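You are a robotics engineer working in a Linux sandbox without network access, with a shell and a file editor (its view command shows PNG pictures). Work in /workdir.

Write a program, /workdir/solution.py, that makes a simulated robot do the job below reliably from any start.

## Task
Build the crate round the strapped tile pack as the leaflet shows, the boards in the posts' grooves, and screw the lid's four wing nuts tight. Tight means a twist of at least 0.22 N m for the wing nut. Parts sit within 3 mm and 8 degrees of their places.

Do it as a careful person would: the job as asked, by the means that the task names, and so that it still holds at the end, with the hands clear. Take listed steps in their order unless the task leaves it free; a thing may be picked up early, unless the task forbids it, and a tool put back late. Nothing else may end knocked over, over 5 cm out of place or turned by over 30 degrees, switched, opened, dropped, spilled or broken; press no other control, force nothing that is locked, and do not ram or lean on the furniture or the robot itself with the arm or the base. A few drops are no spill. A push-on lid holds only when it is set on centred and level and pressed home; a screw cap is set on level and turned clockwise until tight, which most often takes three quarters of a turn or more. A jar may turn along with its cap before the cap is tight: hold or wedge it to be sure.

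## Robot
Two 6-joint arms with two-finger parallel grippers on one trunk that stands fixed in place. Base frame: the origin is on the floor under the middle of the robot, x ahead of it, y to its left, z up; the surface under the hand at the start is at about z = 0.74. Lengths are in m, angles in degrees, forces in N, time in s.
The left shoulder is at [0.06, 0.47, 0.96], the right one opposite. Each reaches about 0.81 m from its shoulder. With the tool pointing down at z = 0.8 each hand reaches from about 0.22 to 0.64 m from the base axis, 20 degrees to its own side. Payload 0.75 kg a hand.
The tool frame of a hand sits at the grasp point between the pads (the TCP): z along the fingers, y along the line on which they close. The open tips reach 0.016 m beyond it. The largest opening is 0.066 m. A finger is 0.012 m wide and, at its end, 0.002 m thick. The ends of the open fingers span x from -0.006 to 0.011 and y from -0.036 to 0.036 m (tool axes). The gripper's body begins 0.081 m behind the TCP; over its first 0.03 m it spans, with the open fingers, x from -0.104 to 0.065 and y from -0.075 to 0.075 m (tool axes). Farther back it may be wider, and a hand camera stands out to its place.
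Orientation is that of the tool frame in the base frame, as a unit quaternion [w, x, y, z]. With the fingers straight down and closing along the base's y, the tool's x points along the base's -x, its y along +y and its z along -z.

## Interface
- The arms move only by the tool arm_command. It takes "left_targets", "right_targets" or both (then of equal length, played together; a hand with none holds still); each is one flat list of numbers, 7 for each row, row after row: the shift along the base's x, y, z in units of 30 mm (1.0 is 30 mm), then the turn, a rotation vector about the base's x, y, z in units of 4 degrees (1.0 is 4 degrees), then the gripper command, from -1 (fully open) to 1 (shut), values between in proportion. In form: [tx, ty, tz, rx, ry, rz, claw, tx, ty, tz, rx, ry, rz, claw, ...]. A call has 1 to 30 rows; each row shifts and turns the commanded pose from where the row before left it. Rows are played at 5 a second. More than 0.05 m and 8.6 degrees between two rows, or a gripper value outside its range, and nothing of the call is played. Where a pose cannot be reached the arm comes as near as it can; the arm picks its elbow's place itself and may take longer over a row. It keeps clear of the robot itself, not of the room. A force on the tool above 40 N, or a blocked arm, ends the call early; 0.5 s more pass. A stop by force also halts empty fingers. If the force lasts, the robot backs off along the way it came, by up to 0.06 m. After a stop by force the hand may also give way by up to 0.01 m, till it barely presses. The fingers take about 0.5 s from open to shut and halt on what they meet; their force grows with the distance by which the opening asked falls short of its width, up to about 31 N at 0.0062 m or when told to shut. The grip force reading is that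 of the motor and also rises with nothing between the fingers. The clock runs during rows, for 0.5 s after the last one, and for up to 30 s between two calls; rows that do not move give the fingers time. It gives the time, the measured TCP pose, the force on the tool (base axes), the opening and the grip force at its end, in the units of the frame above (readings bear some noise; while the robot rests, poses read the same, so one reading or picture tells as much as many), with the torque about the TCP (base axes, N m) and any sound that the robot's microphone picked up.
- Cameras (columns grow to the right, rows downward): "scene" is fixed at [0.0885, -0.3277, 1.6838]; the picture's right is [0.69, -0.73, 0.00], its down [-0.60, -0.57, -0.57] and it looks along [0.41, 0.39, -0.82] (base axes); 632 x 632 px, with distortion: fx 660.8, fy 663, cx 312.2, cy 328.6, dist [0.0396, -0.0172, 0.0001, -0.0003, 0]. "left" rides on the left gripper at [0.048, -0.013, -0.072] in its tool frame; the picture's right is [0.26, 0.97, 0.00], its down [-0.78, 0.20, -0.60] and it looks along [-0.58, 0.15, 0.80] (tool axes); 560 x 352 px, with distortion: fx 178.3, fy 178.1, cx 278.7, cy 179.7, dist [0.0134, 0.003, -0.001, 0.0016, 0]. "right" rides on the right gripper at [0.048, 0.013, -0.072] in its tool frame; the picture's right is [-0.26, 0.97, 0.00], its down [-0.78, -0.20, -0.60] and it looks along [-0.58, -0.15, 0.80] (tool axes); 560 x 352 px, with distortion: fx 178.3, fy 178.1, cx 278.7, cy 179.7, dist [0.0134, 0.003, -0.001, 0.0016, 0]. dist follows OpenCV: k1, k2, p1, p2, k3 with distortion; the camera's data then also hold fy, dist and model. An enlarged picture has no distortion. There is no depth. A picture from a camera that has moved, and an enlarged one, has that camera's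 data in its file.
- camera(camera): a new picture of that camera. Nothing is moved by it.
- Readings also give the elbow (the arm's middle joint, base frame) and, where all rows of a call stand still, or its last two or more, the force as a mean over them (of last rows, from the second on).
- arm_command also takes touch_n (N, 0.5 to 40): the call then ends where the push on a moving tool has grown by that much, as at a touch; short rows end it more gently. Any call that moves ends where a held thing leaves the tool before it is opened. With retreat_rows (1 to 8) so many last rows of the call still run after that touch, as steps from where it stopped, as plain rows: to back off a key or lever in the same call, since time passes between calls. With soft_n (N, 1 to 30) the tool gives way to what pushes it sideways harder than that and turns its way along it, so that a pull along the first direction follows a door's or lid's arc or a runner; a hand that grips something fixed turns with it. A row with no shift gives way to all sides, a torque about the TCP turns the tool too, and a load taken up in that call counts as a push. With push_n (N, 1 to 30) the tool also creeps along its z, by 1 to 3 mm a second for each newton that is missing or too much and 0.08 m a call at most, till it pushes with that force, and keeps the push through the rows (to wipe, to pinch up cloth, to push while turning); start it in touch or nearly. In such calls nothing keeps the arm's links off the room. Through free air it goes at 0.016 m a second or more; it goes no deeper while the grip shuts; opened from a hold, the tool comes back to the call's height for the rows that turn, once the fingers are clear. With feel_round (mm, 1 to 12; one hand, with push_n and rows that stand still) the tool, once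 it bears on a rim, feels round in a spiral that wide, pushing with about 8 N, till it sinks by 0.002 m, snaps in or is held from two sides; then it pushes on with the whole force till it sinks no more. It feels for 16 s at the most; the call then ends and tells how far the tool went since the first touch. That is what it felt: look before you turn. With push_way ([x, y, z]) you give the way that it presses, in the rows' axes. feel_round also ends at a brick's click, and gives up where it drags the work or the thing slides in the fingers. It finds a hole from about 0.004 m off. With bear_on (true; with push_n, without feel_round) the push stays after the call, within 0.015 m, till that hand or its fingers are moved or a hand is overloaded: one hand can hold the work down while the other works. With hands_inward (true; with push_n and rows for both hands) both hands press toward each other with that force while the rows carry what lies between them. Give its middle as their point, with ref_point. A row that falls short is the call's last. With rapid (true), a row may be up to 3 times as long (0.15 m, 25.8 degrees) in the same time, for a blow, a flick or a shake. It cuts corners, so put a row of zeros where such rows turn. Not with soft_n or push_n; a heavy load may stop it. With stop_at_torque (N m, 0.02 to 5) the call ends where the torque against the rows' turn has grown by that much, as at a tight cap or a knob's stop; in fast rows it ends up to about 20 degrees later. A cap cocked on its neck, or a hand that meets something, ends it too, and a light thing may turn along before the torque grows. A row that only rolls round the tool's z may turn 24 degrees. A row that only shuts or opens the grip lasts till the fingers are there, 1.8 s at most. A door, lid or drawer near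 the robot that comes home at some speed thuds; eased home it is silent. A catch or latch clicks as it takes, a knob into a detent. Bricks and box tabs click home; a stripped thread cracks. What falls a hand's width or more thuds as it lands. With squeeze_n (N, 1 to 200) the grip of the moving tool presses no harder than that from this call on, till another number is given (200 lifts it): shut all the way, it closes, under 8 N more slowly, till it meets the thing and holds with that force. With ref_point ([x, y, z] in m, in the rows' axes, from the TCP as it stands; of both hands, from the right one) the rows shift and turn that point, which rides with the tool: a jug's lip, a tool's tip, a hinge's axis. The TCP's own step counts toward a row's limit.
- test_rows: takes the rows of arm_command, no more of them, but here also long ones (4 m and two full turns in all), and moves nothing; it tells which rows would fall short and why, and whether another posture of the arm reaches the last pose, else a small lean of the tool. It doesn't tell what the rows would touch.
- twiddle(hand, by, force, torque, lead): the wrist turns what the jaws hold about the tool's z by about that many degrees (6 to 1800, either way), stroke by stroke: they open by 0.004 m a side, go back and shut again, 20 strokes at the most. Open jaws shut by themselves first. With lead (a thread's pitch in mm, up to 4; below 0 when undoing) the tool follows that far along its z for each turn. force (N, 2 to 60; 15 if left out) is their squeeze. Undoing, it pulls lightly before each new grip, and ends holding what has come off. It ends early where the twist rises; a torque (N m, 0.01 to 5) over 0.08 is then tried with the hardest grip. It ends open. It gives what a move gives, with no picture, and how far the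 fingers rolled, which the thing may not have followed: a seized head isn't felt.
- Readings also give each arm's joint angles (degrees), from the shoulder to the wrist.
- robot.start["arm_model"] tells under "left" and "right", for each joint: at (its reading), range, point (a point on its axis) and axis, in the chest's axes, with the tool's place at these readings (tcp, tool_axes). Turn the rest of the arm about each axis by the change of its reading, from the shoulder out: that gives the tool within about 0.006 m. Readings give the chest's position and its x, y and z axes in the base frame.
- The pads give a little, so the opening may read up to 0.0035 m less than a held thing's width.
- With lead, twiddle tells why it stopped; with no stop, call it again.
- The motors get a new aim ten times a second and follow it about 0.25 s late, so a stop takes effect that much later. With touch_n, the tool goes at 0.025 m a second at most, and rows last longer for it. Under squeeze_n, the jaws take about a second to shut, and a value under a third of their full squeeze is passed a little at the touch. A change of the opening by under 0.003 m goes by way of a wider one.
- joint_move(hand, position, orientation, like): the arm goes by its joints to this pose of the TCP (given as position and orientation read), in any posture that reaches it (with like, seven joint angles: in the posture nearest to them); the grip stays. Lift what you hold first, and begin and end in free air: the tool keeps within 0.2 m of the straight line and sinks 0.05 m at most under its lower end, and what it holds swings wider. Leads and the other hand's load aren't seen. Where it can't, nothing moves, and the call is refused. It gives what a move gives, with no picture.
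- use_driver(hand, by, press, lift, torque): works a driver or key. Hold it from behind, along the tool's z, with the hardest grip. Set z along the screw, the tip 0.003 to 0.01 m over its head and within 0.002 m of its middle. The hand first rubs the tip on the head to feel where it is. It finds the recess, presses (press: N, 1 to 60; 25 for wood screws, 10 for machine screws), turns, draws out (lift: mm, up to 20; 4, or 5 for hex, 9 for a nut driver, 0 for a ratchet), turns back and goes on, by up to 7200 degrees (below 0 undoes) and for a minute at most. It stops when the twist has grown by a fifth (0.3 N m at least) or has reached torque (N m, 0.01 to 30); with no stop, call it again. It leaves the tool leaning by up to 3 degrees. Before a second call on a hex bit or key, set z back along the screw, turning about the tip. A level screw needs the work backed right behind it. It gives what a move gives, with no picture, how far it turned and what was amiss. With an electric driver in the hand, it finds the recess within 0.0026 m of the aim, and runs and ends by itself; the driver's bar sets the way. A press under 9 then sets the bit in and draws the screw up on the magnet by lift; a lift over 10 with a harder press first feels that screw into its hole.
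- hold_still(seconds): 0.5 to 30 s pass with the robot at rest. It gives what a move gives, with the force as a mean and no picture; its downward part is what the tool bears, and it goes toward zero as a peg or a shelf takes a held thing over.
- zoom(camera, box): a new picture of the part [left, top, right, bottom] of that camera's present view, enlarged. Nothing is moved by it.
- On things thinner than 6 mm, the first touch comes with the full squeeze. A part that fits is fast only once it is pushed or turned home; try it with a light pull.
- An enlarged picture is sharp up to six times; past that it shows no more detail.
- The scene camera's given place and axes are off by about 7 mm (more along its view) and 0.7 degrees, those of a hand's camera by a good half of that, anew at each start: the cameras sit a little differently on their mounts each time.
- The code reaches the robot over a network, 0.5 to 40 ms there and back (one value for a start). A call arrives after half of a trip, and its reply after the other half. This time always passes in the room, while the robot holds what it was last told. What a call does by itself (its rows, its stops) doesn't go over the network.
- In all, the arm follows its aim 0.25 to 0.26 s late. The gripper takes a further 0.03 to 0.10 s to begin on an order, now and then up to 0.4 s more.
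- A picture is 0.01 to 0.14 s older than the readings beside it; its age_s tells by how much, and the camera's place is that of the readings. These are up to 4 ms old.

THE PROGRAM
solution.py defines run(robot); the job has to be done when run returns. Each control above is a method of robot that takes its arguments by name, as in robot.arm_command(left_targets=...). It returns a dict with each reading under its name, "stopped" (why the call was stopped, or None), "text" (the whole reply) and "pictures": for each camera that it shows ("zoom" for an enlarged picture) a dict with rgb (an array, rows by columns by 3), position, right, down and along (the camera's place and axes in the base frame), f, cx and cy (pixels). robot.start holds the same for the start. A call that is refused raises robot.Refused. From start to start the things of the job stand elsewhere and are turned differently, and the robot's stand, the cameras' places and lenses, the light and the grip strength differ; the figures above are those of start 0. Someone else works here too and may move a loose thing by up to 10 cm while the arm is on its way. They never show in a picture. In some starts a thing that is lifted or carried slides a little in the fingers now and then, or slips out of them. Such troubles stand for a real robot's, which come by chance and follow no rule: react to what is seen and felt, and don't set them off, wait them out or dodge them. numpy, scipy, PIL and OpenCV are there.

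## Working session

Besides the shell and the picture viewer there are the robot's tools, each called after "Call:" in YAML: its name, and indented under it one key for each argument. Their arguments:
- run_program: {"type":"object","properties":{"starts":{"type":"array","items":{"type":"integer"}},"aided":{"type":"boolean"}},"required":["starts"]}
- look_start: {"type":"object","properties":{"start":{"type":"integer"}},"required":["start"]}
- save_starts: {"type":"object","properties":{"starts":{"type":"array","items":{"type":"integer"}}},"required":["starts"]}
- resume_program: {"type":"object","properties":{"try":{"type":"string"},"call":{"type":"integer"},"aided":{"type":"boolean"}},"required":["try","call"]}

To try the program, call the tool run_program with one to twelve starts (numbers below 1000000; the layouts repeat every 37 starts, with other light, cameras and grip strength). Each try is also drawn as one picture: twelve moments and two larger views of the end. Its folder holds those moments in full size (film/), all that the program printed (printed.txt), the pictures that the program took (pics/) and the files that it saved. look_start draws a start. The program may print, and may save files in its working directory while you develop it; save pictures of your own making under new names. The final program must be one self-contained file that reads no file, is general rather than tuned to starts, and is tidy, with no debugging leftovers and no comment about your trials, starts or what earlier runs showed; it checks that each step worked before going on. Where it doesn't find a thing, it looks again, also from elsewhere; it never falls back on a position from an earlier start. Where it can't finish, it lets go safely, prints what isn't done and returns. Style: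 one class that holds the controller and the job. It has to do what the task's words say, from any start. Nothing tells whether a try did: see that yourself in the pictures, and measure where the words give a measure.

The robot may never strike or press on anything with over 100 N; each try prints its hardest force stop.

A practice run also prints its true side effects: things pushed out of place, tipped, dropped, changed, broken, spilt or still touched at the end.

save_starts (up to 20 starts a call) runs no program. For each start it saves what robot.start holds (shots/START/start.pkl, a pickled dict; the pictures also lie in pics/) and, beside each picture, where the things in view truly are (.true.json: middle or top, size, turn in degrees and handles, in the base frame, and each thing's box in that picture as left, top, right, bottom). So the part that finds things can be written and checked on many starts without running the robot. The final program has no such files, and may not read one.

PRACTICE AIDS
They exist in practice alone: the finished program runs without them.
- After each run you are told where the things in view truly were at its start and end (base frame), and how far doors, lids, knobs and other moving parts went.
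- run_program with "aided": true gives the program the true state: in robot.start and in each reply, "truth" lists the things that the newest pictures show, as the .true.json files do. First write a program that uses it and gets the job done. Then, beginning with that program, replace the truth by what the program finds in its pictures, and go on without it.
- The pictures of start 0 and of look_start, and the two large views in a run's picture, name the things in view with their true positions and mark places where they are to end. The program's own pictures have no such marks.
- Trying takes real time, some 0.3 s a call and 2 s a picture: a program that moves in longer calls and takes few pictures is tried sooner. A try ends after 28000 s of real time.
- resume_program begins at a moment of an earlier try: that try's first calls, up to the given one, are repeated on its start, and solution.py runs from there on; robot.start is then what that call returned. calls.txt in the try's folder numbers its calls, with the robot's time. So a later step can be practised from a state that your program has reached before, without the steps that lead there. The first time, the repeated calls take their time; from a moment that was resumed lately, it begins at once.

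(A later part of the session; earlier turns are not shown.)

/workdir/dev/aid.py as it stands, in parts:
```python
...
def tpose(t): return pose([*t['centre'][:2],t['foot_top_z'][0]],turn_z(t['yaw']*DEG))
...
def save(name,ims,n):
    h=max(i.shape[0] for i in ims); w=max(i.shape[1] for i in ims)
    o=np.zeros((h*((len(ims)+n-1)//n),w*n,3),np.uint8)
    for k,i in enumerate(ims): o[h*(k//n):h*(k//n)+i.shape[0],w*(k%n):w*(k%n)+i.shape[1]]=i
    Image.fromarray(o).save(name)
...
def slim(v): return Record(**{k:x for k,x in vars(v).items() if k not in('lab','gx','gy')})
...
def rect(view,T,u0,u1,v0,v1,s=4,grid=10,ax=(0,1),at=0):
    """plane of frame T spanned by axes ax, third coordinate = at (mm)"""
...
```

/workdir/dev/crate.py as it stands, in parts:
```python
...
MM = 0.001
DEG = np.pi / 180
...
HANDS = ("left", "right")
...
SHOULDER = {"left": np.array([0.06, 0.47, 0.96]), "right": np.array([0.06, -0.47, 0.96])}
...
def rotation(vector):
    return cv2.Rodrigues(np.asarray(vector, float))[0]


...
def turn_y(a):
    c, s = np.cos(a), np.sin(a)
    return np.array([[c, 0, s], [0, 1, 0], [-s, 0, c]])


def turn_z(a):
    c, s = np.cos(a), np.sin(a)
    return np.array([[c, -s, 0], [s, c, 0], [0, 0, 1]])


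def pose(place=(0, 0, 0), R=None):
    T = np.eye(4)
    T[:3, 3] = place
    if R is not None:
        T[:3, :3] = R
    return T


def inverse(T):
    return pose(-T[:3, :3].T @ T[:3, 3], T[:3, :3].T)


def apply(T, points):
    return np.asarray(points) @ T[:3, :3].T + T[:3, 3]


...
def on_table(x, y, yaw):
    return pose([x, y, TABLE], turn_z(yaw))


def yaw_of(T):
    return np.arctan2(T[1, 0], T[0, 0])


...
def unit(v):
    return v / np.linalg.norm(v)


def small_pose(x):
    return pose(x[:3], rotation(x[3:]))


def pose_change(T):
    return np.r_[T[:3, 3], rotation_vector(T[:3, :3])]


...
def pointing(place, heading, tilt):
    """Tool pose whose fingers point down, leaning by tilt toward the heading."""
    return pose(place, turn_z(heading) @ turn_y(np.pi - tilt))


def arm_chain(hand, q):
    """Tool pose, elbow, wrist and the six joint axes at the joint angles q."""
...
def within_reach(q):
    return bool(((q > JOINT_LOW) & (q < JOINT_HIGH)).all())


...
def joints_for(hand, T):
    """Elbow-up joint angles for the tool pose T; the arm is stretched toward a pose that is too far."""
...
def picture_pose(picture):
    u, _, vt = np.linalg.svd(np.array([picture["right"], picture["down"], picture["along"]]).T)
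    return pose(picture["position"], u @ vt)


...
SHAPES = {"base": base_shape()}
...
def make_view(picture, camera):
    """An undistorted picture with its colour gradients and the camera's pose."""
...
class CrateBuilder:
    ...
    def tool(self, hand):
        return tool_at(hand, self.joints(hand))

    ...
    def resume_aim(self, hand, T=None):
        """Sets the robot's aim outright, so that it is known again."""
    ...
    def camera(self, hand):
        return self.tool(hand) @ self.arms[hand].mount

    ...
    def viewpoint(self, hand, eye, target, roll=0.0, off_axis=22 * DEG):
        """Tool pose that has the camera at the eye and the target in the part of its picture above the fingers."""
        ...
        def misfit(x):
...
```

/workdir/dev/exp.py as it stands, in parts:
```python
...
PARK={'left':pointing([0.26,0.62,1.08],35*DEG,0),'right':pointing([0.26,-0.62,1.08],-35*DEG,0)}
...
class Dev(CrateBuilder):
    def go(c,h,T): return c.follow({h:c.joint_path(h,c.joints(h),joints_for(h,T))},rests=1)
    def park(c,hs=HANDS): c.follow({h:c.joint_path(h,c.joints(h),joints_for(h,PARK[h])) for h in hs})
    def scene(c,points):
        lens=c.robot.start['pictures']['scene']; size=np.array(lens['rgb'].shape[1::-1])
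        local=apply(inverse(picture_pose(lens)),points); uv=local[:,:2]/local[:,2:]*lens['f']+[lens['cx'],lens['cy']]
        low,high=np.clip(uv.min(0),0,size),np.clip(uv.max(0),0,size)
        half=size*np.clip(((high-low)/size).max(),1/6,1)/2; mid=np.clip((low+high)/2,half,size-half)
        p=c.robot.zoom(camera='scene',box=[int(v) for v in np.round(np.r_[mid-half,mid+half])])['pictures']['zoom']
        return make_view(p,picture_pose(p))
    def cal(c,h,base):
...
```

View /workdir/dev/a.png

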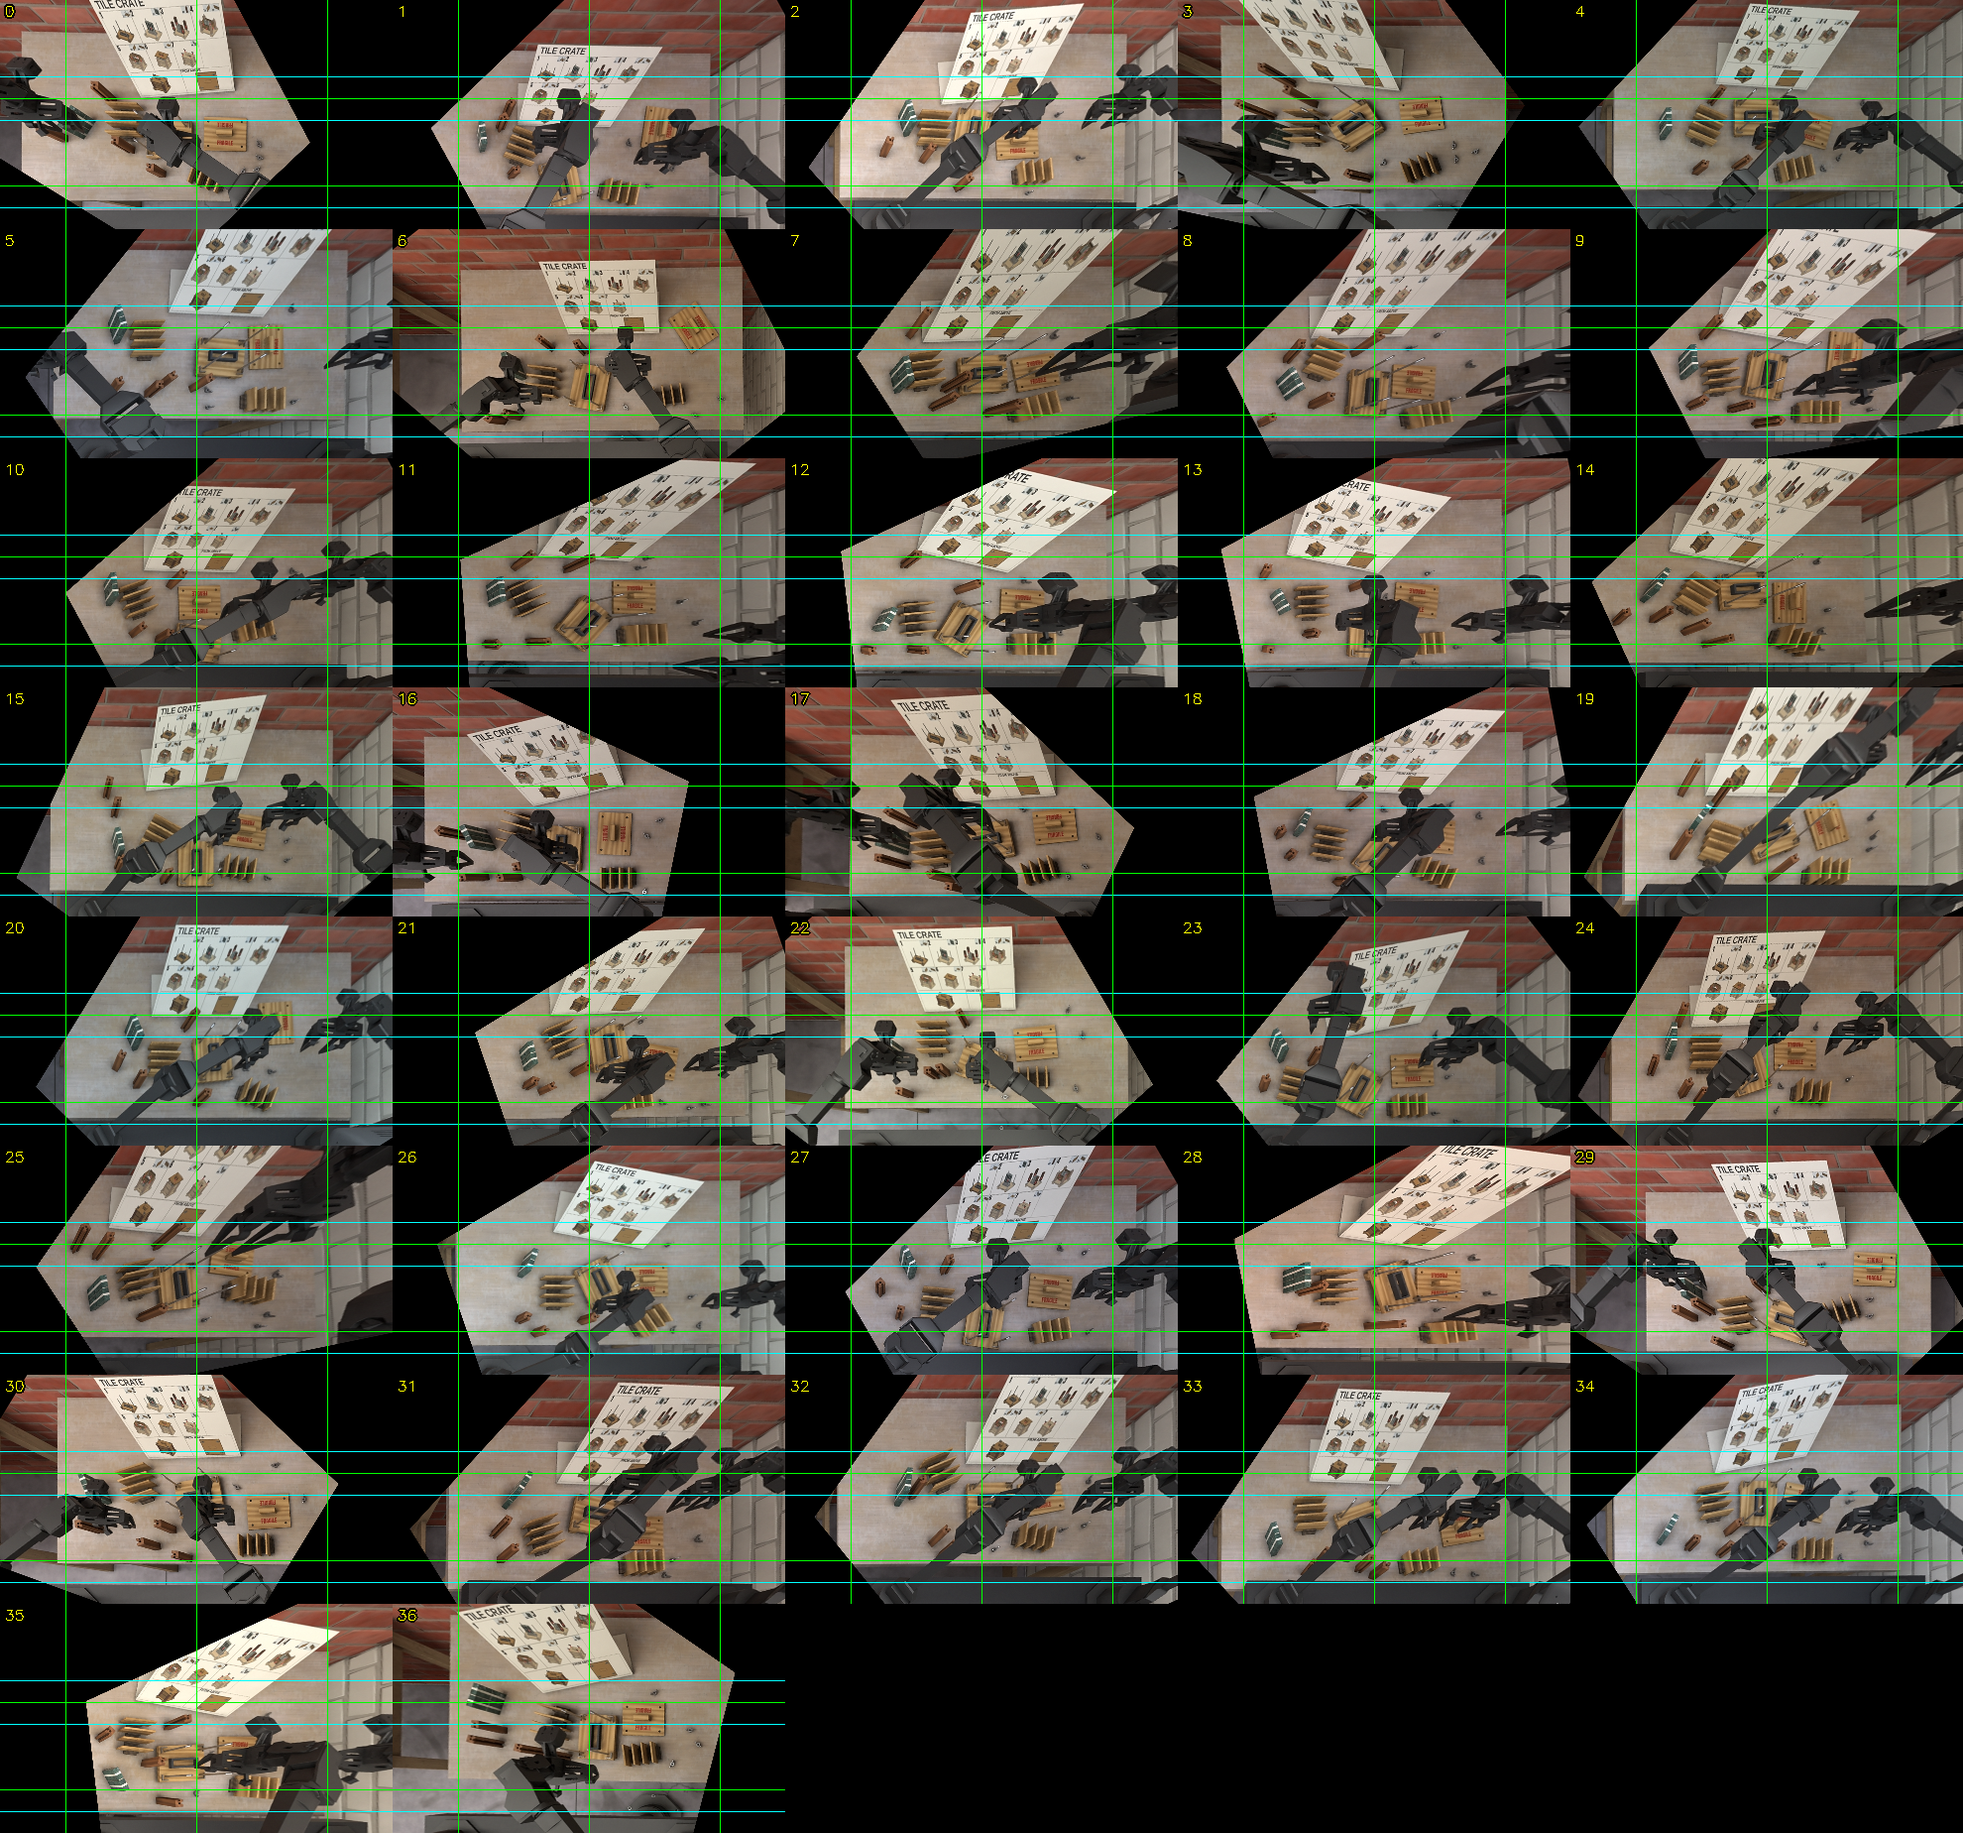

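```bash
cd /workdir; cat >> dev/exp.py <<'EOF'
PARK.update({'left':pointing([0.27,0.52,1.1],10*DEG,0),'right':pointing([0.27,-0.52,1.1],-10*DEG,0)})
def boxview(c,h,box):
    p=c.robot.zoom(camera=h,box=box)['pictures']['zoom']; v=make_view(p,c.camera(h)); v.hand=h; v.tool=c.tool(h); v.gap=c.arms[h].gap; return v
EOF
cat > solution.py <<'EOF'
import sys; sys.path.insert(0,'/workdir/dev')
from exp import *
def run(robot):
    c=Dev(robot); truth=robot.start['truth']; base=tpose([t for t in truth if t['name']=='crate base'][0]); true0=base
    c.park()
    for h in HANDS: c.resume_aim(h)
    out={'truth':truth,'scene':[],'survey':[]}
    out['scene'].append(slim(c.scene(np.array(list(itertools.product((0.17,0.75),(-0.28,0.3),(0.74,0.8)))))))
    out['scene'].append(slim(c.scene(np.array(list(itertools.product((0.55,1.0),(-0.35,0.45),(0.74,1.0)))))))
    for h in HANDS:
        base=c.cal(h,base); sg=1 if h=='left' else -1
        for x,y in ((0.33,0.1),(0.60,0.14),(0.64,0.47),(0.36,0.47)):
            target=np.array([x,y*sg,0.77]); u=unit(target[:2]-SHOULDER[h][:2])
            for extra in np.arange(0,0.5,0.02):
                T=c.viewpoint(h,np.r_[target[:2]-u*extra,1.14],target,0,14*DEG); q=joints_for(h,T)
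                if within_reach(q) and q[2]>45*DEG: break
            c.go(h,T)
            out['survey'].append(slim(boxview(c,h,[130,0,450,200] if h=='right' else [110,0,430,200])))
        c.park([h])
    print('misfit',c.misfit.max(),'base err',(base-true0)[:3,3]/MM,(yaw_of(base)-yaw_of(true0))/DEG)
    out.update(sightings=c.sightings,arms=c.arms,base=base)
    pickle.dump(out,open('data.pkl','wb'))
EOF
```

```text
(no output)
```

Call:
run_program:
  starts: [1,3,6,25,30,36,20,33]
  aided: true

```text
start 1: the program ran to its end; ended at 75 s after 49 calls; force stops 0; side effects: none; picture: runs/014_start1/film.png
truly, at the start (base frame, m): crate base middle [0.324, 0.136, 0.815], turned -166.0 degrees; strapped tile pack middle [0.514, 0.493, 0.79], turned 8.0 degrees; grooved post middle [0.636, 0.379, 0.792], turned 47.0 degrees; grooved post middle [0.483, 0.117, 0.792], turned -117.0 degrees; grooved post middle [0.575, 0.407, 0.792], turned 120.0 degrees; grooved post middle [0.36, 0.355, 0.792], turned 12.0 degrees; long side board middle [0.424, 0.331, 0.774], turned -110.0 degrees; long side board middle [0.462, 0.317, 0.774], turned -110.0 degrees; long side board middle [0.499, 0.304, 0.774], turned -110.0 degrees; long side board middle [0.537, 0.29, 0.774], turned -110.0 degrees; short side board middle [0.272, -0.179, 0.774], turned -12.0 degrees; short side board middle [0.28, -0.139, 0.774], turned -12.0 degrees; short side board middle [0.288, -0.1, 0.774], turned -12.0 degrees; short side board middle [0.296, -0.061, 0.774], turned -12.0 degrees; crate lid middle [0.579, -0.32, 0.756], turned -8.0 degrees; wing nut middle [0.513, -0.177, 0.75], turned 19.0 degrees
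truly, at the end (base frame, m): crate base middle [0.324, 0.136, 0.815], turned -166.0 degrees; strapped tile pack middle [0.514, 0.493, 0.79], turned 8.0 degrees; grooved post middle [0.636, 0.379, 0.792], turned 47.0 degrees; grooved post middle [0.483, 0.117, 0.792], turned -117.0 degrees; grooved post middle [0.575, 0.407, 0.792], turned 120.0 degrees; grooved post middle [0.36, 0.355, 0.792], turned 12.0 degrees; long side board middle [0.424, 0.331, 0.774], turned -110.0 degrees; long side board middle [0.462, 0.317, 0.774], turned -110.0 degrees; long side board middle [0.499, 0.304, 0.774], turned -110.0 degrees; long side board middle [0.537, 0.29, 0.774], turned -110.0 degrees; short side board middle [0.272, -0.179, 0.774], turned -12.0 degrees; short side board middle [0.28, -0.139, 0.774], turned -12.0 degrees; short side board middle [0.288, -0.1, 0.774], turned -12.0 degrees; short side board middle [0.296, -0.061, 0.774], turned -12.0 degrees; crate lid middle [0.579, -0.32, 0.756], turned -8.0 degrees; wing nut middle [0.513, -0.177, 0.75], turned 19.0 degrees
skip left 6
skip left 7
skip right 6
misfit 3.058751609230936 base err [0.76 1.49 0.  ] 0.08813731435071415

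start 3: the program ran to its end; ended at 75 s after 53 calls; force stops 0; side effects: none; picture: runs/014_start3/film.png
truly, at the start (base frame, m): crate base middle [0.564, 0.071, 0.815], turned -57.0 degrees; strapped tile pack middle [0.512, 0.395, 0.79], turned -16.0 degrees; grooved post middle [0.331, 0.03, 0.792], turned -122.0 degrees; grooved post middle [0.67, 0.274, 0.792], turned -17.0 degrees; grooved post middle [0.613, 0.466, 0.792], turned 151.0 degrees; grooved post middle [0.761, 0.374, 0.792], turned -89.0 degrees; long side board middle [0.492, 0.283, 0.774], turned -89.0 degrees; long side board middle [0.532, 0.283, 0.774], turned -89.0 degrees; long side board middle [0.572, 0.284, 0.774], turned -89.0 degrees; long side board middle [0.612, 0.285, 0.774], turned -89.0 degrees; short side board middle [0.389, -0.279, 0.774], turned 20.0 degrees; short side board middle [0.375, -0.242, 0.774], turned 20.0 degrees; short side board middle [0.361, -0.204, 0.774], turned 20.0 degrees; short side board middle [0.348, -0.167, 0.774], turned 20.0 degrees; crate lid middle [0.617, -0.219, 0.756], turned 98.0 degrees; wing nut middle [0.399, -0.045, 0.75], turned 144.0 degrees
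truly, at the end (base frame, m): crate base middle [0.564, 0.071, 0.815], turned -57.0 degrees; strapped tile pack middle [0.512, 0.395, 0.79], turned -16.0 degrees; grooved post middle [0.331, 0.03, 0.792], turned -122.0 degrees; grooved post middle [0.67, 0.274, 0.792], turned -17.0 degrees; grooved post middle [0.613, 0.466, 0.792], turned 151.0 degrees; grooved post middle [0.761, 0.374, 0.792], turned -89.0 degrees; long side board middle [0.492, 0.283, 0.774], turned -89.0 degrees; long side board middle [0.532, 0.283, 0.774], turned -89.0 degrees; long side board middle [0.572, 0.284, 0.774], turned -89.0 degrees; long side board middle [0.612, 0.285, 0.774], turned -89.0 degrees; short side board middle [0.389, -0.279, 0.774], turned 20.0 degrees; short side board middle [0.375, -0.242, 0.774], turned 20.0 degrees; short side board middle [0.361, -0.204, 0.774], turned 20.0 degrees; short side board middle [0.348, -0.167, 0.774], turned 20.0 degrees; crate lid middle [0.617, -0.219, 0.756], turned 98.0 degrees; wing nut middle [0.399, -0.045, 0.75], turned 144.0 degrees
skip left 6
misfit 3.419530095849339 base err [2.17 4.9  0.  ] 0.37555839714757566

start 6: the program ran to its end; ended at 74 s after 51 calls; force stops 0; side effects: none; picture: runs/014_start6/film.png
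truly, at the start (base frame, m): crate base middle [0.425, -0.001, 0.815], turned -11.0 degrees; strapped tile pack middle [0.515, 0.327, 0.79], turned 19.0 degrees; grooved post middle [0.595, 0.027, 0.792], turned 112.0 degrees; grooved post middle [0.3, 0.334, 0.792], turned -36.0 degrees; grooved post middle [0.615, 0.185, 0.792], turned -127.0 degrees; grooved post middle [0.281, 0.405, 0.792], turned -35.0 degrees; long side board middle [0.39, 0.214, 0.774], turned -98.0 degrees; long side board middle [0.43, 0.208, 0.774], turned -98.0 degrees; long side board middle [0.469, 0.203, 0.774], turned -98.0 degrees; long side board middle [0.509, 0.198, 0.774], turned -98.0 degrees; short side board middle [0.389, -0.415, 0.774], turned 8.0 degrees; short side board middle [0.383, -0.376, 0.774], turned 8.0 degrees; short side board middle [0.378, -0.336, 0.774], turned 8.0 degrees; short side board middle [0.372, -0.296, 0.774], turned 8.0 degrees; crate lid middle [0.699, -0.475, 0.756], turned -147.0 degrees; wing nut middle [0.335, -0.159, 0.75], turned 36.0 degrees
truly, at the end (base frame, m): crate base middle [0.425, -0.001, 0.815], turned -11.0 degrees; strapped tile pack middle [0.515, 0.327, 0.79], turned 19.0 degrees; grooved post middle [0.595, 0.027, 0.792], turned 112.0 degrees; grooved post middle [0.3, 0.334, 0.792], turned -36.0 degrees; grooved post middle [0.615, 0.185, 0.792], turned -127.0 degrees; grooved post middle [0.281, 0.405, 0.792], turned -35.0 degrees; long side board middle [0.39, 0.214, 0.774], turned -98.0 degrees; long side board middle [0.43, 0.208, 0.774], turned -98.0 degrees; long side board middle [0.469, 0.203, 0.774], turned -98.0 degrees; long side board middle [0.509, 0.198, 0.774], turned -98.0 degrees; short side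 board middle [0.389, -0.415, 0.774], turned 8.0 degrees; short side board middle [0.383, -0.376, 0.774], turned 8.0 degrees; short side board middle [0.378, -0.336, 0.774], turned 8.0 degrees; short side board middle [0.372, -0.296, 0.774], turned 8.0 degrees; crate lid middle [0.699, -0.475, 0.756], turned -147.0 degrees; wing nut middle [0.335, -0.159, 0.75], turned 36.0 degrees
skip left 6
skip right 6
misfit 3.0019334128664528 base err [4.72 2.49 0.  ] 0.9739665305536633

start 25: the program ran to its end; ended at 76 s after 53 calls; force stops 0; side effects: none; picture: runs/014_start25/film.png
truly, at the start (base frame, m): crate base middle [0.496, 0.108, 0.815], turned -174.0 degrees; strapped tile pack middle [0.448, 0.48, 0.79], turned 8.0 degrees; grooved post middle [0.366, 0.257, 0.792], turned -32.0 degrees; grooved post middle [0.695, 0.184, 0.792], turned 20.0 degrees; grooved post middle [0.648, 0.46, 0.792], turned 174.0 degrees; grooved post middle [0.682, 0.555, 0.792], turned 115.0 degrees; long side board middle [0.465, 0.284, 0.774], turned -78.0 degrees; long side board middle [0.504, 0.292, 0.774], turned -78.0 degrees; long side board middle [0.543, 0.301, 0.774], turned -78.0 degrees; long side board middle [0.582, 0.309, 0.774], turned -78.0 degrees; short side board middle [0.467, -0.256, 0.774], turned -8.0 degrees; short side board middle [0.473, -0.216, 0.774], turned -8.0 degrees; short side board middle [0.478, -0.176, 0.774], turned -8.0 degrees; short side board middle [0.484, -0.137, 0.774], turned -8.0 degrees; crate lid middle [0.634, -0.161, 0.756], turned 82.0 degrees; wing nut middle [0.355, -0.032, 0.75], turned -59.0 degrees
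truly, at the end (base frame, m): crate base middle [0.496, 0.108, 0.815], turned -174.0 degrees; strapped tile pack middle [0.448, 0.48, 0.79], turned 8.0 degrees; grooved post middle [0.366, 0.257, 0.792], turned -32.0 degrees; grooved post middle [0.695, 0.184, 0.792], turned 20.0 degrees; grooved post middle [0.648, 0.46, 0.792], turned 174.0 degrees; grooved post middle [0.682, 0.555, 0.792], turned 115.0 degrees; long side board middle [0.465, 0.284, 0.774], turned -78.0 degrees; long side board middle [0.504, 0.292, 0.774], turned -78.0 degrees; long side board middle [0.543, 0.301, 0.774], turned -78.0 degrees; long side board middle [0.582, 0.309, 0.774], turned -78.0 degrees; short side board middle [0.467, -0.256, 0.774], turned -8.0 degrees; short side board middle [0.473, -0.216, 0.774], turned -8.0 degrees; short side board middle [0.478, -0.176, 0.774], turned -8.0 degrees; short side board middle [0.484, -0.137, 0.774], turned -8.0 degrees; crate lid middle [0.634, -0.161, 0.756], turned 82.0 degrees; wing nut middle [0.355, -0.032, 0.75], turned -59.0 degrees
skip left 6
misfit 2.534057808277241 base err [-0.43  4.8   0.  ] 1.12550486619019

start 30: the program ran to its end; ended at 74 s after 51 calls; force stops 0; side effects: none; picture: runs/014_start30/film.png
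truly, at the start (base frame, m): crate base middle [0.573, -0.012, 0.815], turned -80.0 degrees; strapped tile pack middle [0.594, 0.428, 0.79], turned 23.0 degrees; grooved post middle [0.356, 0.191, 0.792], turned 10.0 degrees; grooved post middle [0.303, 0.046, 0.792], turned 86.0 degrees; grooved post middle [0.432, 0.119, 0.792], turned 2.0 degrees; grooved post middle [0.429, 0.45, 0.792], turned -174.0 degrees; long side board middle [0.573, 0.238, 0.774], turned -72.0 degrees; long side board middle [0.611, 0.25, 0.774], turned -72.0 degrees; long side board middle [0.649, 0.263, 0.774], turned -72.0 degrees; long side board middle [0.687, 0.275, 0.774], turned -72.0 degrees; short side board middle [0.362, -0.322, 0.774], turned 2.0 degrees; short side board middle [0.36, -0.282, 0.774], turned 2.0 degrees; short side board middle [0.358, -0.242, 0.774], turned 2.0 degrees; short side board middle [0.357, -0.202, 0.774], turned 2.0 degrees; crate lid middle [0.516, -0.315, 0.756], turned 94.0 degrees; wing nut middle [0.626, -0.172, 0.75], turned -124.0 degrees
truly, at the end (base frame, m): crate base middle [0.573, -0.012, 0.815], turned -80.0 degrees; strapped tile pack middle [0.594, 0.428, 0.79], turned 23.0 degrees; grooved post middle [0.356, 0.191, 0.792], turned 10.0 degrees; grooved post middle [0.303, 0.046, 0.792], turned 86.0 degrees; grooved post middle [0.432, 0.119, 0.792], turned 2.0 degrees; grooved post middle [0.429, 0.45, 0.792], turned -174.0 degrees; long side board middle [0.573, 0.238, 0.774], turned -72.0 degrees; long side board middle [0.611, 0.25, 0.774], turned -72.0 degrees; long side board middle [0.649, 0.263, 0.774], turned -72.0 degrees; long side board middle [0.687, 0.275, 0.774], turned -72.0 degrees; short side board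 middle [0.362, -0.322, 0.774], turned 2.0 degrees; short side board middle [0.36, -0.282, 0.774], turned 2.0 degrees; short side board middle [0.358, -0.242, 0.774], turned 2.0 degrees; short side board middle [0.357, -0.202, 0.774], turned 2.0 degrees; crate lid middle [0.516, -0.315, 0.756], turned 94.0 degrees; wing nut middle [0.626, -0.172, 0.75], turned -124.0 degrees
skip left 6
skip right 6
misfit 3.883854348337111 base err [-1.17  7.01  0.  ] 0.8728816202131773

start 36: the program ran to its end; ended at 73 s after 51 calls; force stops 0; side effects: none; picture: runs/014_start36/film.png
truly, at the start (base frame, m): crate base middle [0.526, -0.048, 0.815], turned 178.0 degrees; strapped tile pack middle [0.675, 0.414, 0.79], turned -18.0 degrees; grooved post middle [0.554, 0.396, 0.792], turned 87.0 degrees; grooved post middle [0.492, 0.412, 0.792], turned -105.0 degrees; grooved post middle [0.459, 0.22, 0.792], turned -107.0 degrees; grooved post middle [0.437, 0.098, 0.792], turned 162.0 degrees; long side board middle [0.528, 0.155, 0.774], turned -104.0 degrees; long side board middle [0.567, 0.146, 0.774], turned -104.0 degrees; long side board middle [0.606, 0.136, 0.774], turned -104.0 degrees; long side board middle [0.645, 0.127, 0.774], turned -104.0 degrees; short side board middle [0.459, -0.307, 0.774], turned 8.0 degrees; short side board middle [0.454, -0.267, 0.774], turned 8.0 degrees; short side board middle [0.448, -0.228, 0.774], turned 8.0 degrees; short side board middle [0.442, -0.188, 0.774], turned 8.0 degrees; crate lid middle [0.615, -0.245, 0.756], turned -90.0 degrees; wing nut middle [0.502, -0.495, 0.75], turned -130.0 degrees
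truly, at the end (base frame, m): crate base middle [0.526, -0.048, 0.815], turned 178.0 degrees; strapped tile pack middle [0.675, 0.414, 0.79], turned -18.0 degrees; grooved post middle [0.554, 0.396, 0.792], turned 87.0 degrees; grooved post middle [0.492, 0.412, 0.792], turned -105.0 degrees; grooved post middle [0.459, 0.22, 0.792], turned -107.0 degrees; grooved post middle [0.437, 0.098, 0.792], turned 162.0 degrees; long side board middle [0.528, 0.155, 0.774], turned -104.0 degrees; long side board middle [0.567, 0.146, 0.774], turned -104.0 degrees; long side board middle [0.606, 0.136, 0.774], turned -104.0 degrees; long side board middle [0.645, 0.127, 0.774], turned -104.0 degrees; short side board middle [0.459, -0.307, 0.774], turned 8.0 degrees; short side board middle [0.454, -0.267, 0.774], turned 8.0 degrees; short side board middle [0.448, -0.228, 0.774], turned 8.0 degrees; short side board middle [0.442, -0.188, 0.774], turned 8.0 degrees; crate lid middle [0.615, -0.245, 0.756], turned -90.0 degrees; wing nut middle [0.502, -0.495, 0.75], turned -130.0 degrees
skip left 6
skip right 6
misfit 1.6074343874597492 base err [4.98 7.24 0.  ] 0.7655496591824622

start 20: the program ran to its end; ended at 74 s after 51 calls; force stops 0; side effects: none; picture: runs/014_start20/film.png
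truly, at the start (base frame, m): crate base middle [0.483, -0.06, 0.815], turned 6.0 degrees; strapped tile pack middle [0.581, 0.302, 0.79], turned 23.0 degrees; grooved post middle [0.377, 0.278, 0.792], turned 2.0 degrees; grooved post middle [0.637, 0.056, 0.792], turned 41.0 degrees; grooved post middle [0.295, 0.004, 0.792], turned 78.0 degrees; grooved post middle [0.457, 0.368, 0.792], turned -123.0 degrees; long side board middle [0.414, 0.166, 0.774], turned -91.0 degrees; long side board middle [0.454, 0.165, 0.774], turned -91.0 degrees; long side board middle [0.494, 0.164, 0.774], turned -91.0 degrees; long side board middle [0.534, 0.163, 0.774], turned -91.0 degrees; short side board middle [0.295, -0.308, 0.774], turned -21.0 degrees; short side board middle [0.309, -0.271, 0.774], turned -21.0 degrees; short side board middle [0.323, -0.233, 0.774], turned -21.0 degrees; short side board middle [0.337, -0.196, 0.774], turned -21.0 degrees; crate lid middle [0.654, -0.356, 0.756], turned -176.0 degrees; wing nut middle [0.448, -0.214, 0.75], turned -135.0 degrees
truly, at the end (base frame, m): crate base middle [0.483, -0.06, 0.815], turned 6.0 degrees; strapped tile pack middle [0.581, 0.302, 0.79], turned 23.0 degrees; grooved post middle [0.377, 0.278, 0.792], turned 2.0 degrees; grooved post middle [0.637, 0.056, 0.792], turned 41.0 degrees; grooved post middle [0.295, 0.004, 0.792], turned 78.0 degrees; grooved post middle [0.457, 0.368, 0.792], turned -123.0 degrees; long side board middle [0.414, 0.166, 0.774], turned -91.0 degrees; long side board middle [0.454, 0.165, 0.774], turned -91.0 degrees; long side board middle [0.494, 0.164, 0.774], turned -91.0 degrees; long side board middle [0.534, 0.163, 0.774], turned -91.0 degrees; short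 side board middle [0.295, -0.308, 0.774], turned -21.0 degrees; short side board middle [0.309, -0.271, 0.774], turned -21.0 degrees; short side board middle [0.323, -0.233, 0.774], turned -21.0 degrees; short side board middle [0.337, -0.196, 0.774], turned -21.0 degrees; crate lid middle [0.654, -0.356, 0.756], turned -176.0 degrees; wing nut middle [0.448, -0.214, 0.75], turned -135.0 degrees
skip left 6
skip right 6
misfit 3.4406017283011847 base err [0.53 2.06 0.  ] 0.5235609471090837

start 33: the program ran to its end; ended at 76 s after 53 calls; force stops 0; side effects: none; picture: runs/014_start33/film.png
truly, at the start (base frame, m): crate base middle [0.467, 0.081, 0.815], turned -68.0 degrees; strapped tile pack middle [0.377, 0.479, 0.79], turned 18.0 degrees; grooved post middle [0.301, 0.264, 0.792], turned 58.0 degrees; grooved post middle [0.241, 0.013, 0.792], turned -107.0 degrees; grooved post middle [0.271, 0.077, 0.792], turned 167.0 degrees; grooved post middle [0.25, 0.321, 0.792], turned 53.0 degrees; long side board middle [0.446, 0.308, 0.774], turned -86.0 degrees; long side board middle [0.486, 0.311, 0.774], turned -86.0 degrees; long side board middle [0.526, 0.314, 0.774], turned -86.0 degrees; long side board middle [0.566, 0.317, 0.774], turned -86.0 degrees; short side board middle [0.302, -0.242, 0.774], turned 9.0 degrees; short side board middle [0.296, -0.203, 0.774], turned 9.0 degrees; short side board middle [0.29, -0.163, 0.774], turned 9.0 degrees; short side board middle [0.283, -0.124, 0.774], turned 9.0 degrees; crate lid middle [0.464, -0.388, 0.756], turned 100.0 degrees; wing nut middle [0.248, -0.447, 0.75], turned 64.0 degrees
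truly, at the end (base frame, m): crate base middle [0.467, 0.081, 0.815], turned -68.0 degrees; strapped tile pack middle [0.377, 0.479, 0.79], turned 18.0 degrees; grooved post middle [0.301, 0.264, 0.792], turned 58.0 degrees; grooved post middle [0.241, 0.013, 0.792], turned -107.0 degrees; grooved post middle [0.271, 0.077, 0.792], turned 167.0 degrees; grooved post middle [0.25, 0.321, 0.792], turned 53.0 degrees; long side board middle [0.446, 0.308, 0.774], turned -86.0 degrees; long side board middle [0.486, 0.311, 0.774], turned -86.0 degrees; long side board middle [0.526, 0.314, 0.774], turned -86.0 degrees; long side board middle [0.566, 0.317, 0.774], turned -86.0 degrees; short side board middle [0.302, -0.242, 0.774], turned 9.0 degrees; short side board middle [0.296, -0.203, 0.774], turned 9.0 degrees; short side board middle [0.29, -0.163, 0.774], turned 9.0 degrees; short side board middle [0.283, -0.124, 0.774], turned 9.0 degrees; crate lid middle [0.464, -0.388, 0.756], turned 100.0 degrees; wing nut middle [0.248, -0.447, 0.75], turned 64.0 degrees
skip left 6
misfit 3.1366108978360785 base err [0.49 2.69 0.  ] -0.276685005428855
```

```bash
cd /workdir/dev; cat > k1.py <<'EOF'
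from aid import *
import glob,crate
D=[pickle.load(open(f,'rb')) for f in sorted(glob.glob('../runs/01[34]_*/data.pkl'))]
for d in D: d.pop('survey'); d.pop('scene'); d.pop('close',0); d.pop('grip',0)
middle=pose(SHAPES['base'].centre)
def torques(h,q):
    T,el,wr,ax=arm_chain(h,q); sh=SHOULDER[h]
    ms=[(0.8,(sh+el)/2+0.2*(el-sh),1),(0.7,(el+wr)/2+0.1*(wr-el),2),(0.8,apply(T,[-0.012,0,-0.11]),5)]
    piv=[sh,sh,el,wr,wr,wr]
    return np.array([sum(np.cross(p-piv[j],[0,0,-9.8*m])@ax[j] for m,p,last in ms if j<=last) for j in range(6)])
for d in D:
    for s in d['sightings']: s.tq=torques(s.hand,s.read)
    d['true']=tpose([t for t in d['truth'] if t['name']=='crate base'][0])
print(np.ptp([s.tq for d in D for s in d['sightings']],axis=0))
# extras: per arm: shoulder xyz(3), base tilt(2), compliance j1..j5 (5), gear error (6), L1,L2 (2), focal(1)
NE=19
def fk(h,q,e,s):
    q=q+np.r_[0,e[5:10]]*s.tq+e[10:16]*(s.read-np.array([0,0,1.5,0,1.4,0]))
    T,el,wr,ax=arm_chain(h,q); sh=SHOULDER[h]
    T[:3,3]+=e[16]*unit(el-sh)+e[17]*unit(wr-el)
    return pose(sh+e[:3],rotation([e[3],e[4],0]))@pose(-sh)@T
def res(d,x):
    T=d['true']@pose([*x[24:26],0],turn_z(x[26]))@middle; out=[]
    for s in d['sightings']:
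        k=HANDS.index(s.hand); o=x[12*k:]; e=x[27+NE*k:27+NE*(k+1)]
        M=s.M@middle; M=M.copy(); M[:3,3]*=1+e[18]
        out.append(s.weight@pose_change(inverse(fk(s.hand,s.read+o[:6],e,s)@d['arms'][s.hand].stated_mount@small_pose(o[6:12])@M)@T))
    return np.ravel(out)
N=27+2*NE; lin=[]
for d in D:
    x=np.zeros(N)
    for k,h in enumerate(HANDS): x[12*k:12*k+6]=d['arms'][h].offsets; x[12*k+6:12*k+12]=pose_change(inverse(d['arms'][h].stated_mount)@d['arms'][h].mount)
    r=res(d,x); J=np.array([(res(d,x+s)-r)/1e-6 for s in np.eye(N)*1e-6]).T
    lin.append((J,r-J@x))
pickle.dump(lin,open('lin.pkl','wb'))
EOF
python k1.py; cat > k2.py <<'EOF'
from aid import *
lin=pickle.load(open('lin.pkl','rb')); NE=19
sp=np.r_[np.tile([2*DEG]*6+[3*MM,3*MM,5*MM]+[.3*DEG]*3,2),.3*MM,.3*MM,.3*DEG]
names='sx sy sz tx ty c1 c2 c3 c4 c5 g0 g1 g2 g3 g4 g5 L1 L2 sc'.split()
sig=np.array([5*MM]*3+[.5*DEG]*2+[.3*DEG]*2+[1*DEG]*3+[.01]*6+[3*MM]*2+[.01]); un=np.array([MM]*3+[DEG]*2+[DEG]*5+[.01]*6+[MM]*2+[.01])
def ev(loc,glob):
    l=np.tile([n in loc for n in names],2); g=np.tile([n in glob for n in names],2); S=np.tile(sig,2)
    H=np.diag(S[g]**-2.); b=np.zeros(g.sum()); tot=0; ld=np.log(S[g]**2).sum()
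    for J,r in lin:
        A=np.c_[J[:,:27]*sp,J[:,27:][:,l]*S[l]*0.4]; C=np.eye(len(r))*0.5+A@A.T; Ci=np.linalg.inv(C); G=J[:,27:][:,g]
        H+=G.T@Ci@G; b+=G.T@Ci@r; tot+=r@Ci@r; ld+=np.linalg.slogdet(C)[1]
    x=-np.linalg.solve(H,b) if g.any() else b
    return tot+b@x, tot+b@x+ld+np.linalg.slogdet(H)[1], x/np.tile(un,2)[g]
print('n',sum(len(r) for J,r in lin),ev([],[])[:2])
for n in names: print(n,'local %.0f %.0f'%ev([n],[])[:2],'global %.0f %.0f'%ev([],[n])[:2],ev([],[n])[2])
loc=[];gl=[]
for it in range(8):
    c=[(ev(loc+[n],gl)[1],'l',n) for n in names if n not in loc]+[(ev(loc,gl+[n])[1],'g',n) for n in names if n not in gl]
    b=min(c); (loc if b[1]=='l' else gl).append(b[2]); print(b,ev(loc,gl)[0],[n for n in names if n in gl],ev(loc,gl)[2])
EOF
python k2.py
```

```text
[0.   6.64 0.75 1.11 0.67 0.14]
n 852 (np.float64(2181.5291577002513), np.float64(3377.636344102064))
sx local 1330 2570 global 1608 2817 [ 1.37 -5.68]
sy local 1498 2746 global 1872 3081 [-2.63 -2.81]
sz local 1940 3201 global 2160 3371 [ 0.03 -0.6 ]
tx local 1843 3089 global 2068 3277 [ 0.08 -0.17]
ty local 1799 3044 global 2133 3342 [-0.11  0.1 ]
c1 local 1951 3267 global 2075 3291 [-0.01  0.01]
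c2 local 1794 3030 global 1879 3087 [ 0.13 -0.21]
c3 local 1840 3126 global 2085 3299 [-0.04  0.1 ]
c4 local 1939 3209 global 2048 3260 [ 0.17 -0.15]
c5 local 2146 3350 global 2145 3348 [-0.56  0.9 ]
g0 local 2036 3294 global 2180 3391 [-0.01  0.02]
g1 local 1941 3214 global 2062 3274 [-0.12  0.15]
g2 local 1831 3124 global 1956 3170 [ 0.09 -0.13]
g3 local 1818 3099 global 2080 3293 [ 0.04 -0.12]
g4 local 1764 3044 global 1905 3118 [-0.12  0.21]
g5 local 2103 3344 global 2171 3380 [-0.09  0.1 ]
L1 local 1840 3085 global 2024 3233 [ 0.72 -1.22]
L2 local 1773 3015 global 1928 3137 [ 1.03 -1.71]
sc local 2153 3384 global 2177 3384 [-0.03 -0.12]
(np.float64(2569.674383251978), 'l', 'sx') 1329.9533534187449 [] []
(np.float64(2312.5308668549997), 'l', 'ty') 1025.4848264077418 [] []
(np.float64(2202.2470462064957), 'l', 'sy') 882.0515619087229 [] []
(np.float64(2161.25902606973), 'g', 'c2') 829.924706153303 ['c2'] [ 0.06 -0.12]
(np.float64(2119.982601251157), 'l', 'tx') 748.0055463990408 ['c2'] [ 0.05 -0.12]
(np.float64(2097.0757169690646), 'g', 'sx') 717.6824368398057 ['sx', 'c2'] [ 1.2   0.05 -4.55 -0.1 ]
(np.float64(2090.5479663684964), 'l', 'c5') 704.2967726263956 ['sx', 'c2'] [ 1.2   0.05 -4.55 -0.1 ]
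(np.float64(2083.907815252408), 'g', 'c4') 683.8229602884791 ['sx', 'c2', 'c4'] [ 1.18  0.02  0.06 -4.66 -0.17  0.12]
```

```bash
cd /workdir/dev; cat > v5.py <<'EOF'
from aid import *
from scipy.optimize import least_squares
d=pickle.load(open('../runs/013_start0/data.pkl','rb')); c=d['close']
p=pickle.load(open('../shots/0/start.pkl','rb'))['pictures']['scene']; v=make_view(p,picture_pose(p))
uv=np.array([(312,247),(515,365),(614,201),(374,84)],float)
uv=cv2.undistortPoints(uv[:,None],np.array([[660.8,0,312.2],[0,663,328.6],[0,0,1]]),np.array([0.0396,-0.0172,0.0001,-0.0003,0]))[:,0]
def f(x):
    w,dx,h=x[3:]; P=apply(inverse(v.camera)@on_table(*x[:3]),np.array([[0,w,0.002],[0,-w,0.002],[dx,-w,h],[dx,w,h]])); return (P[:,:2]/P[:,2:]-uv).ravel()*660
r=least_squares(f,[0.75,0,0,0.2,0.15,0.25]); print(r.x*1000,r.fun)
x=r.x; ang=np.arctan2(x[5],x[4]); print(ang/DEG,np.hypot(x[4],x[5]))
sh=pose([0.003,0.0006,0]); T=lambda i: sh@tpose(c[i].truth)@pose([0,0,-0.008])
save('a.png',[rect(v,on_table(*x[:3])@pose(R=turn_y(-ang)@turn_z(-np.pi/2)),-250,250,-30,400,1.2,50),rect(c[4],T(6),-75,75,-50,50,4,at=22),rect(c[4],T(6),-75,75,-50,50,4,at=8),
 rect(c[9],T(9),-75,75,-40,150,4,at=22),rect(c[10],T(9),-75,75,-40,150,4,at=22),rect(c[9],T(9),-75,75,-40,150,4,at=60)],3)
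EOF
python v5.py
```

```text
[717.87  35.68  83.24 214.03 161.97 257.03] [ 0.9  -1.64 -0.6   1.57  0.47 -1.6  -0.74  1.72]
57.78291895374862 0.3038086251162107
```

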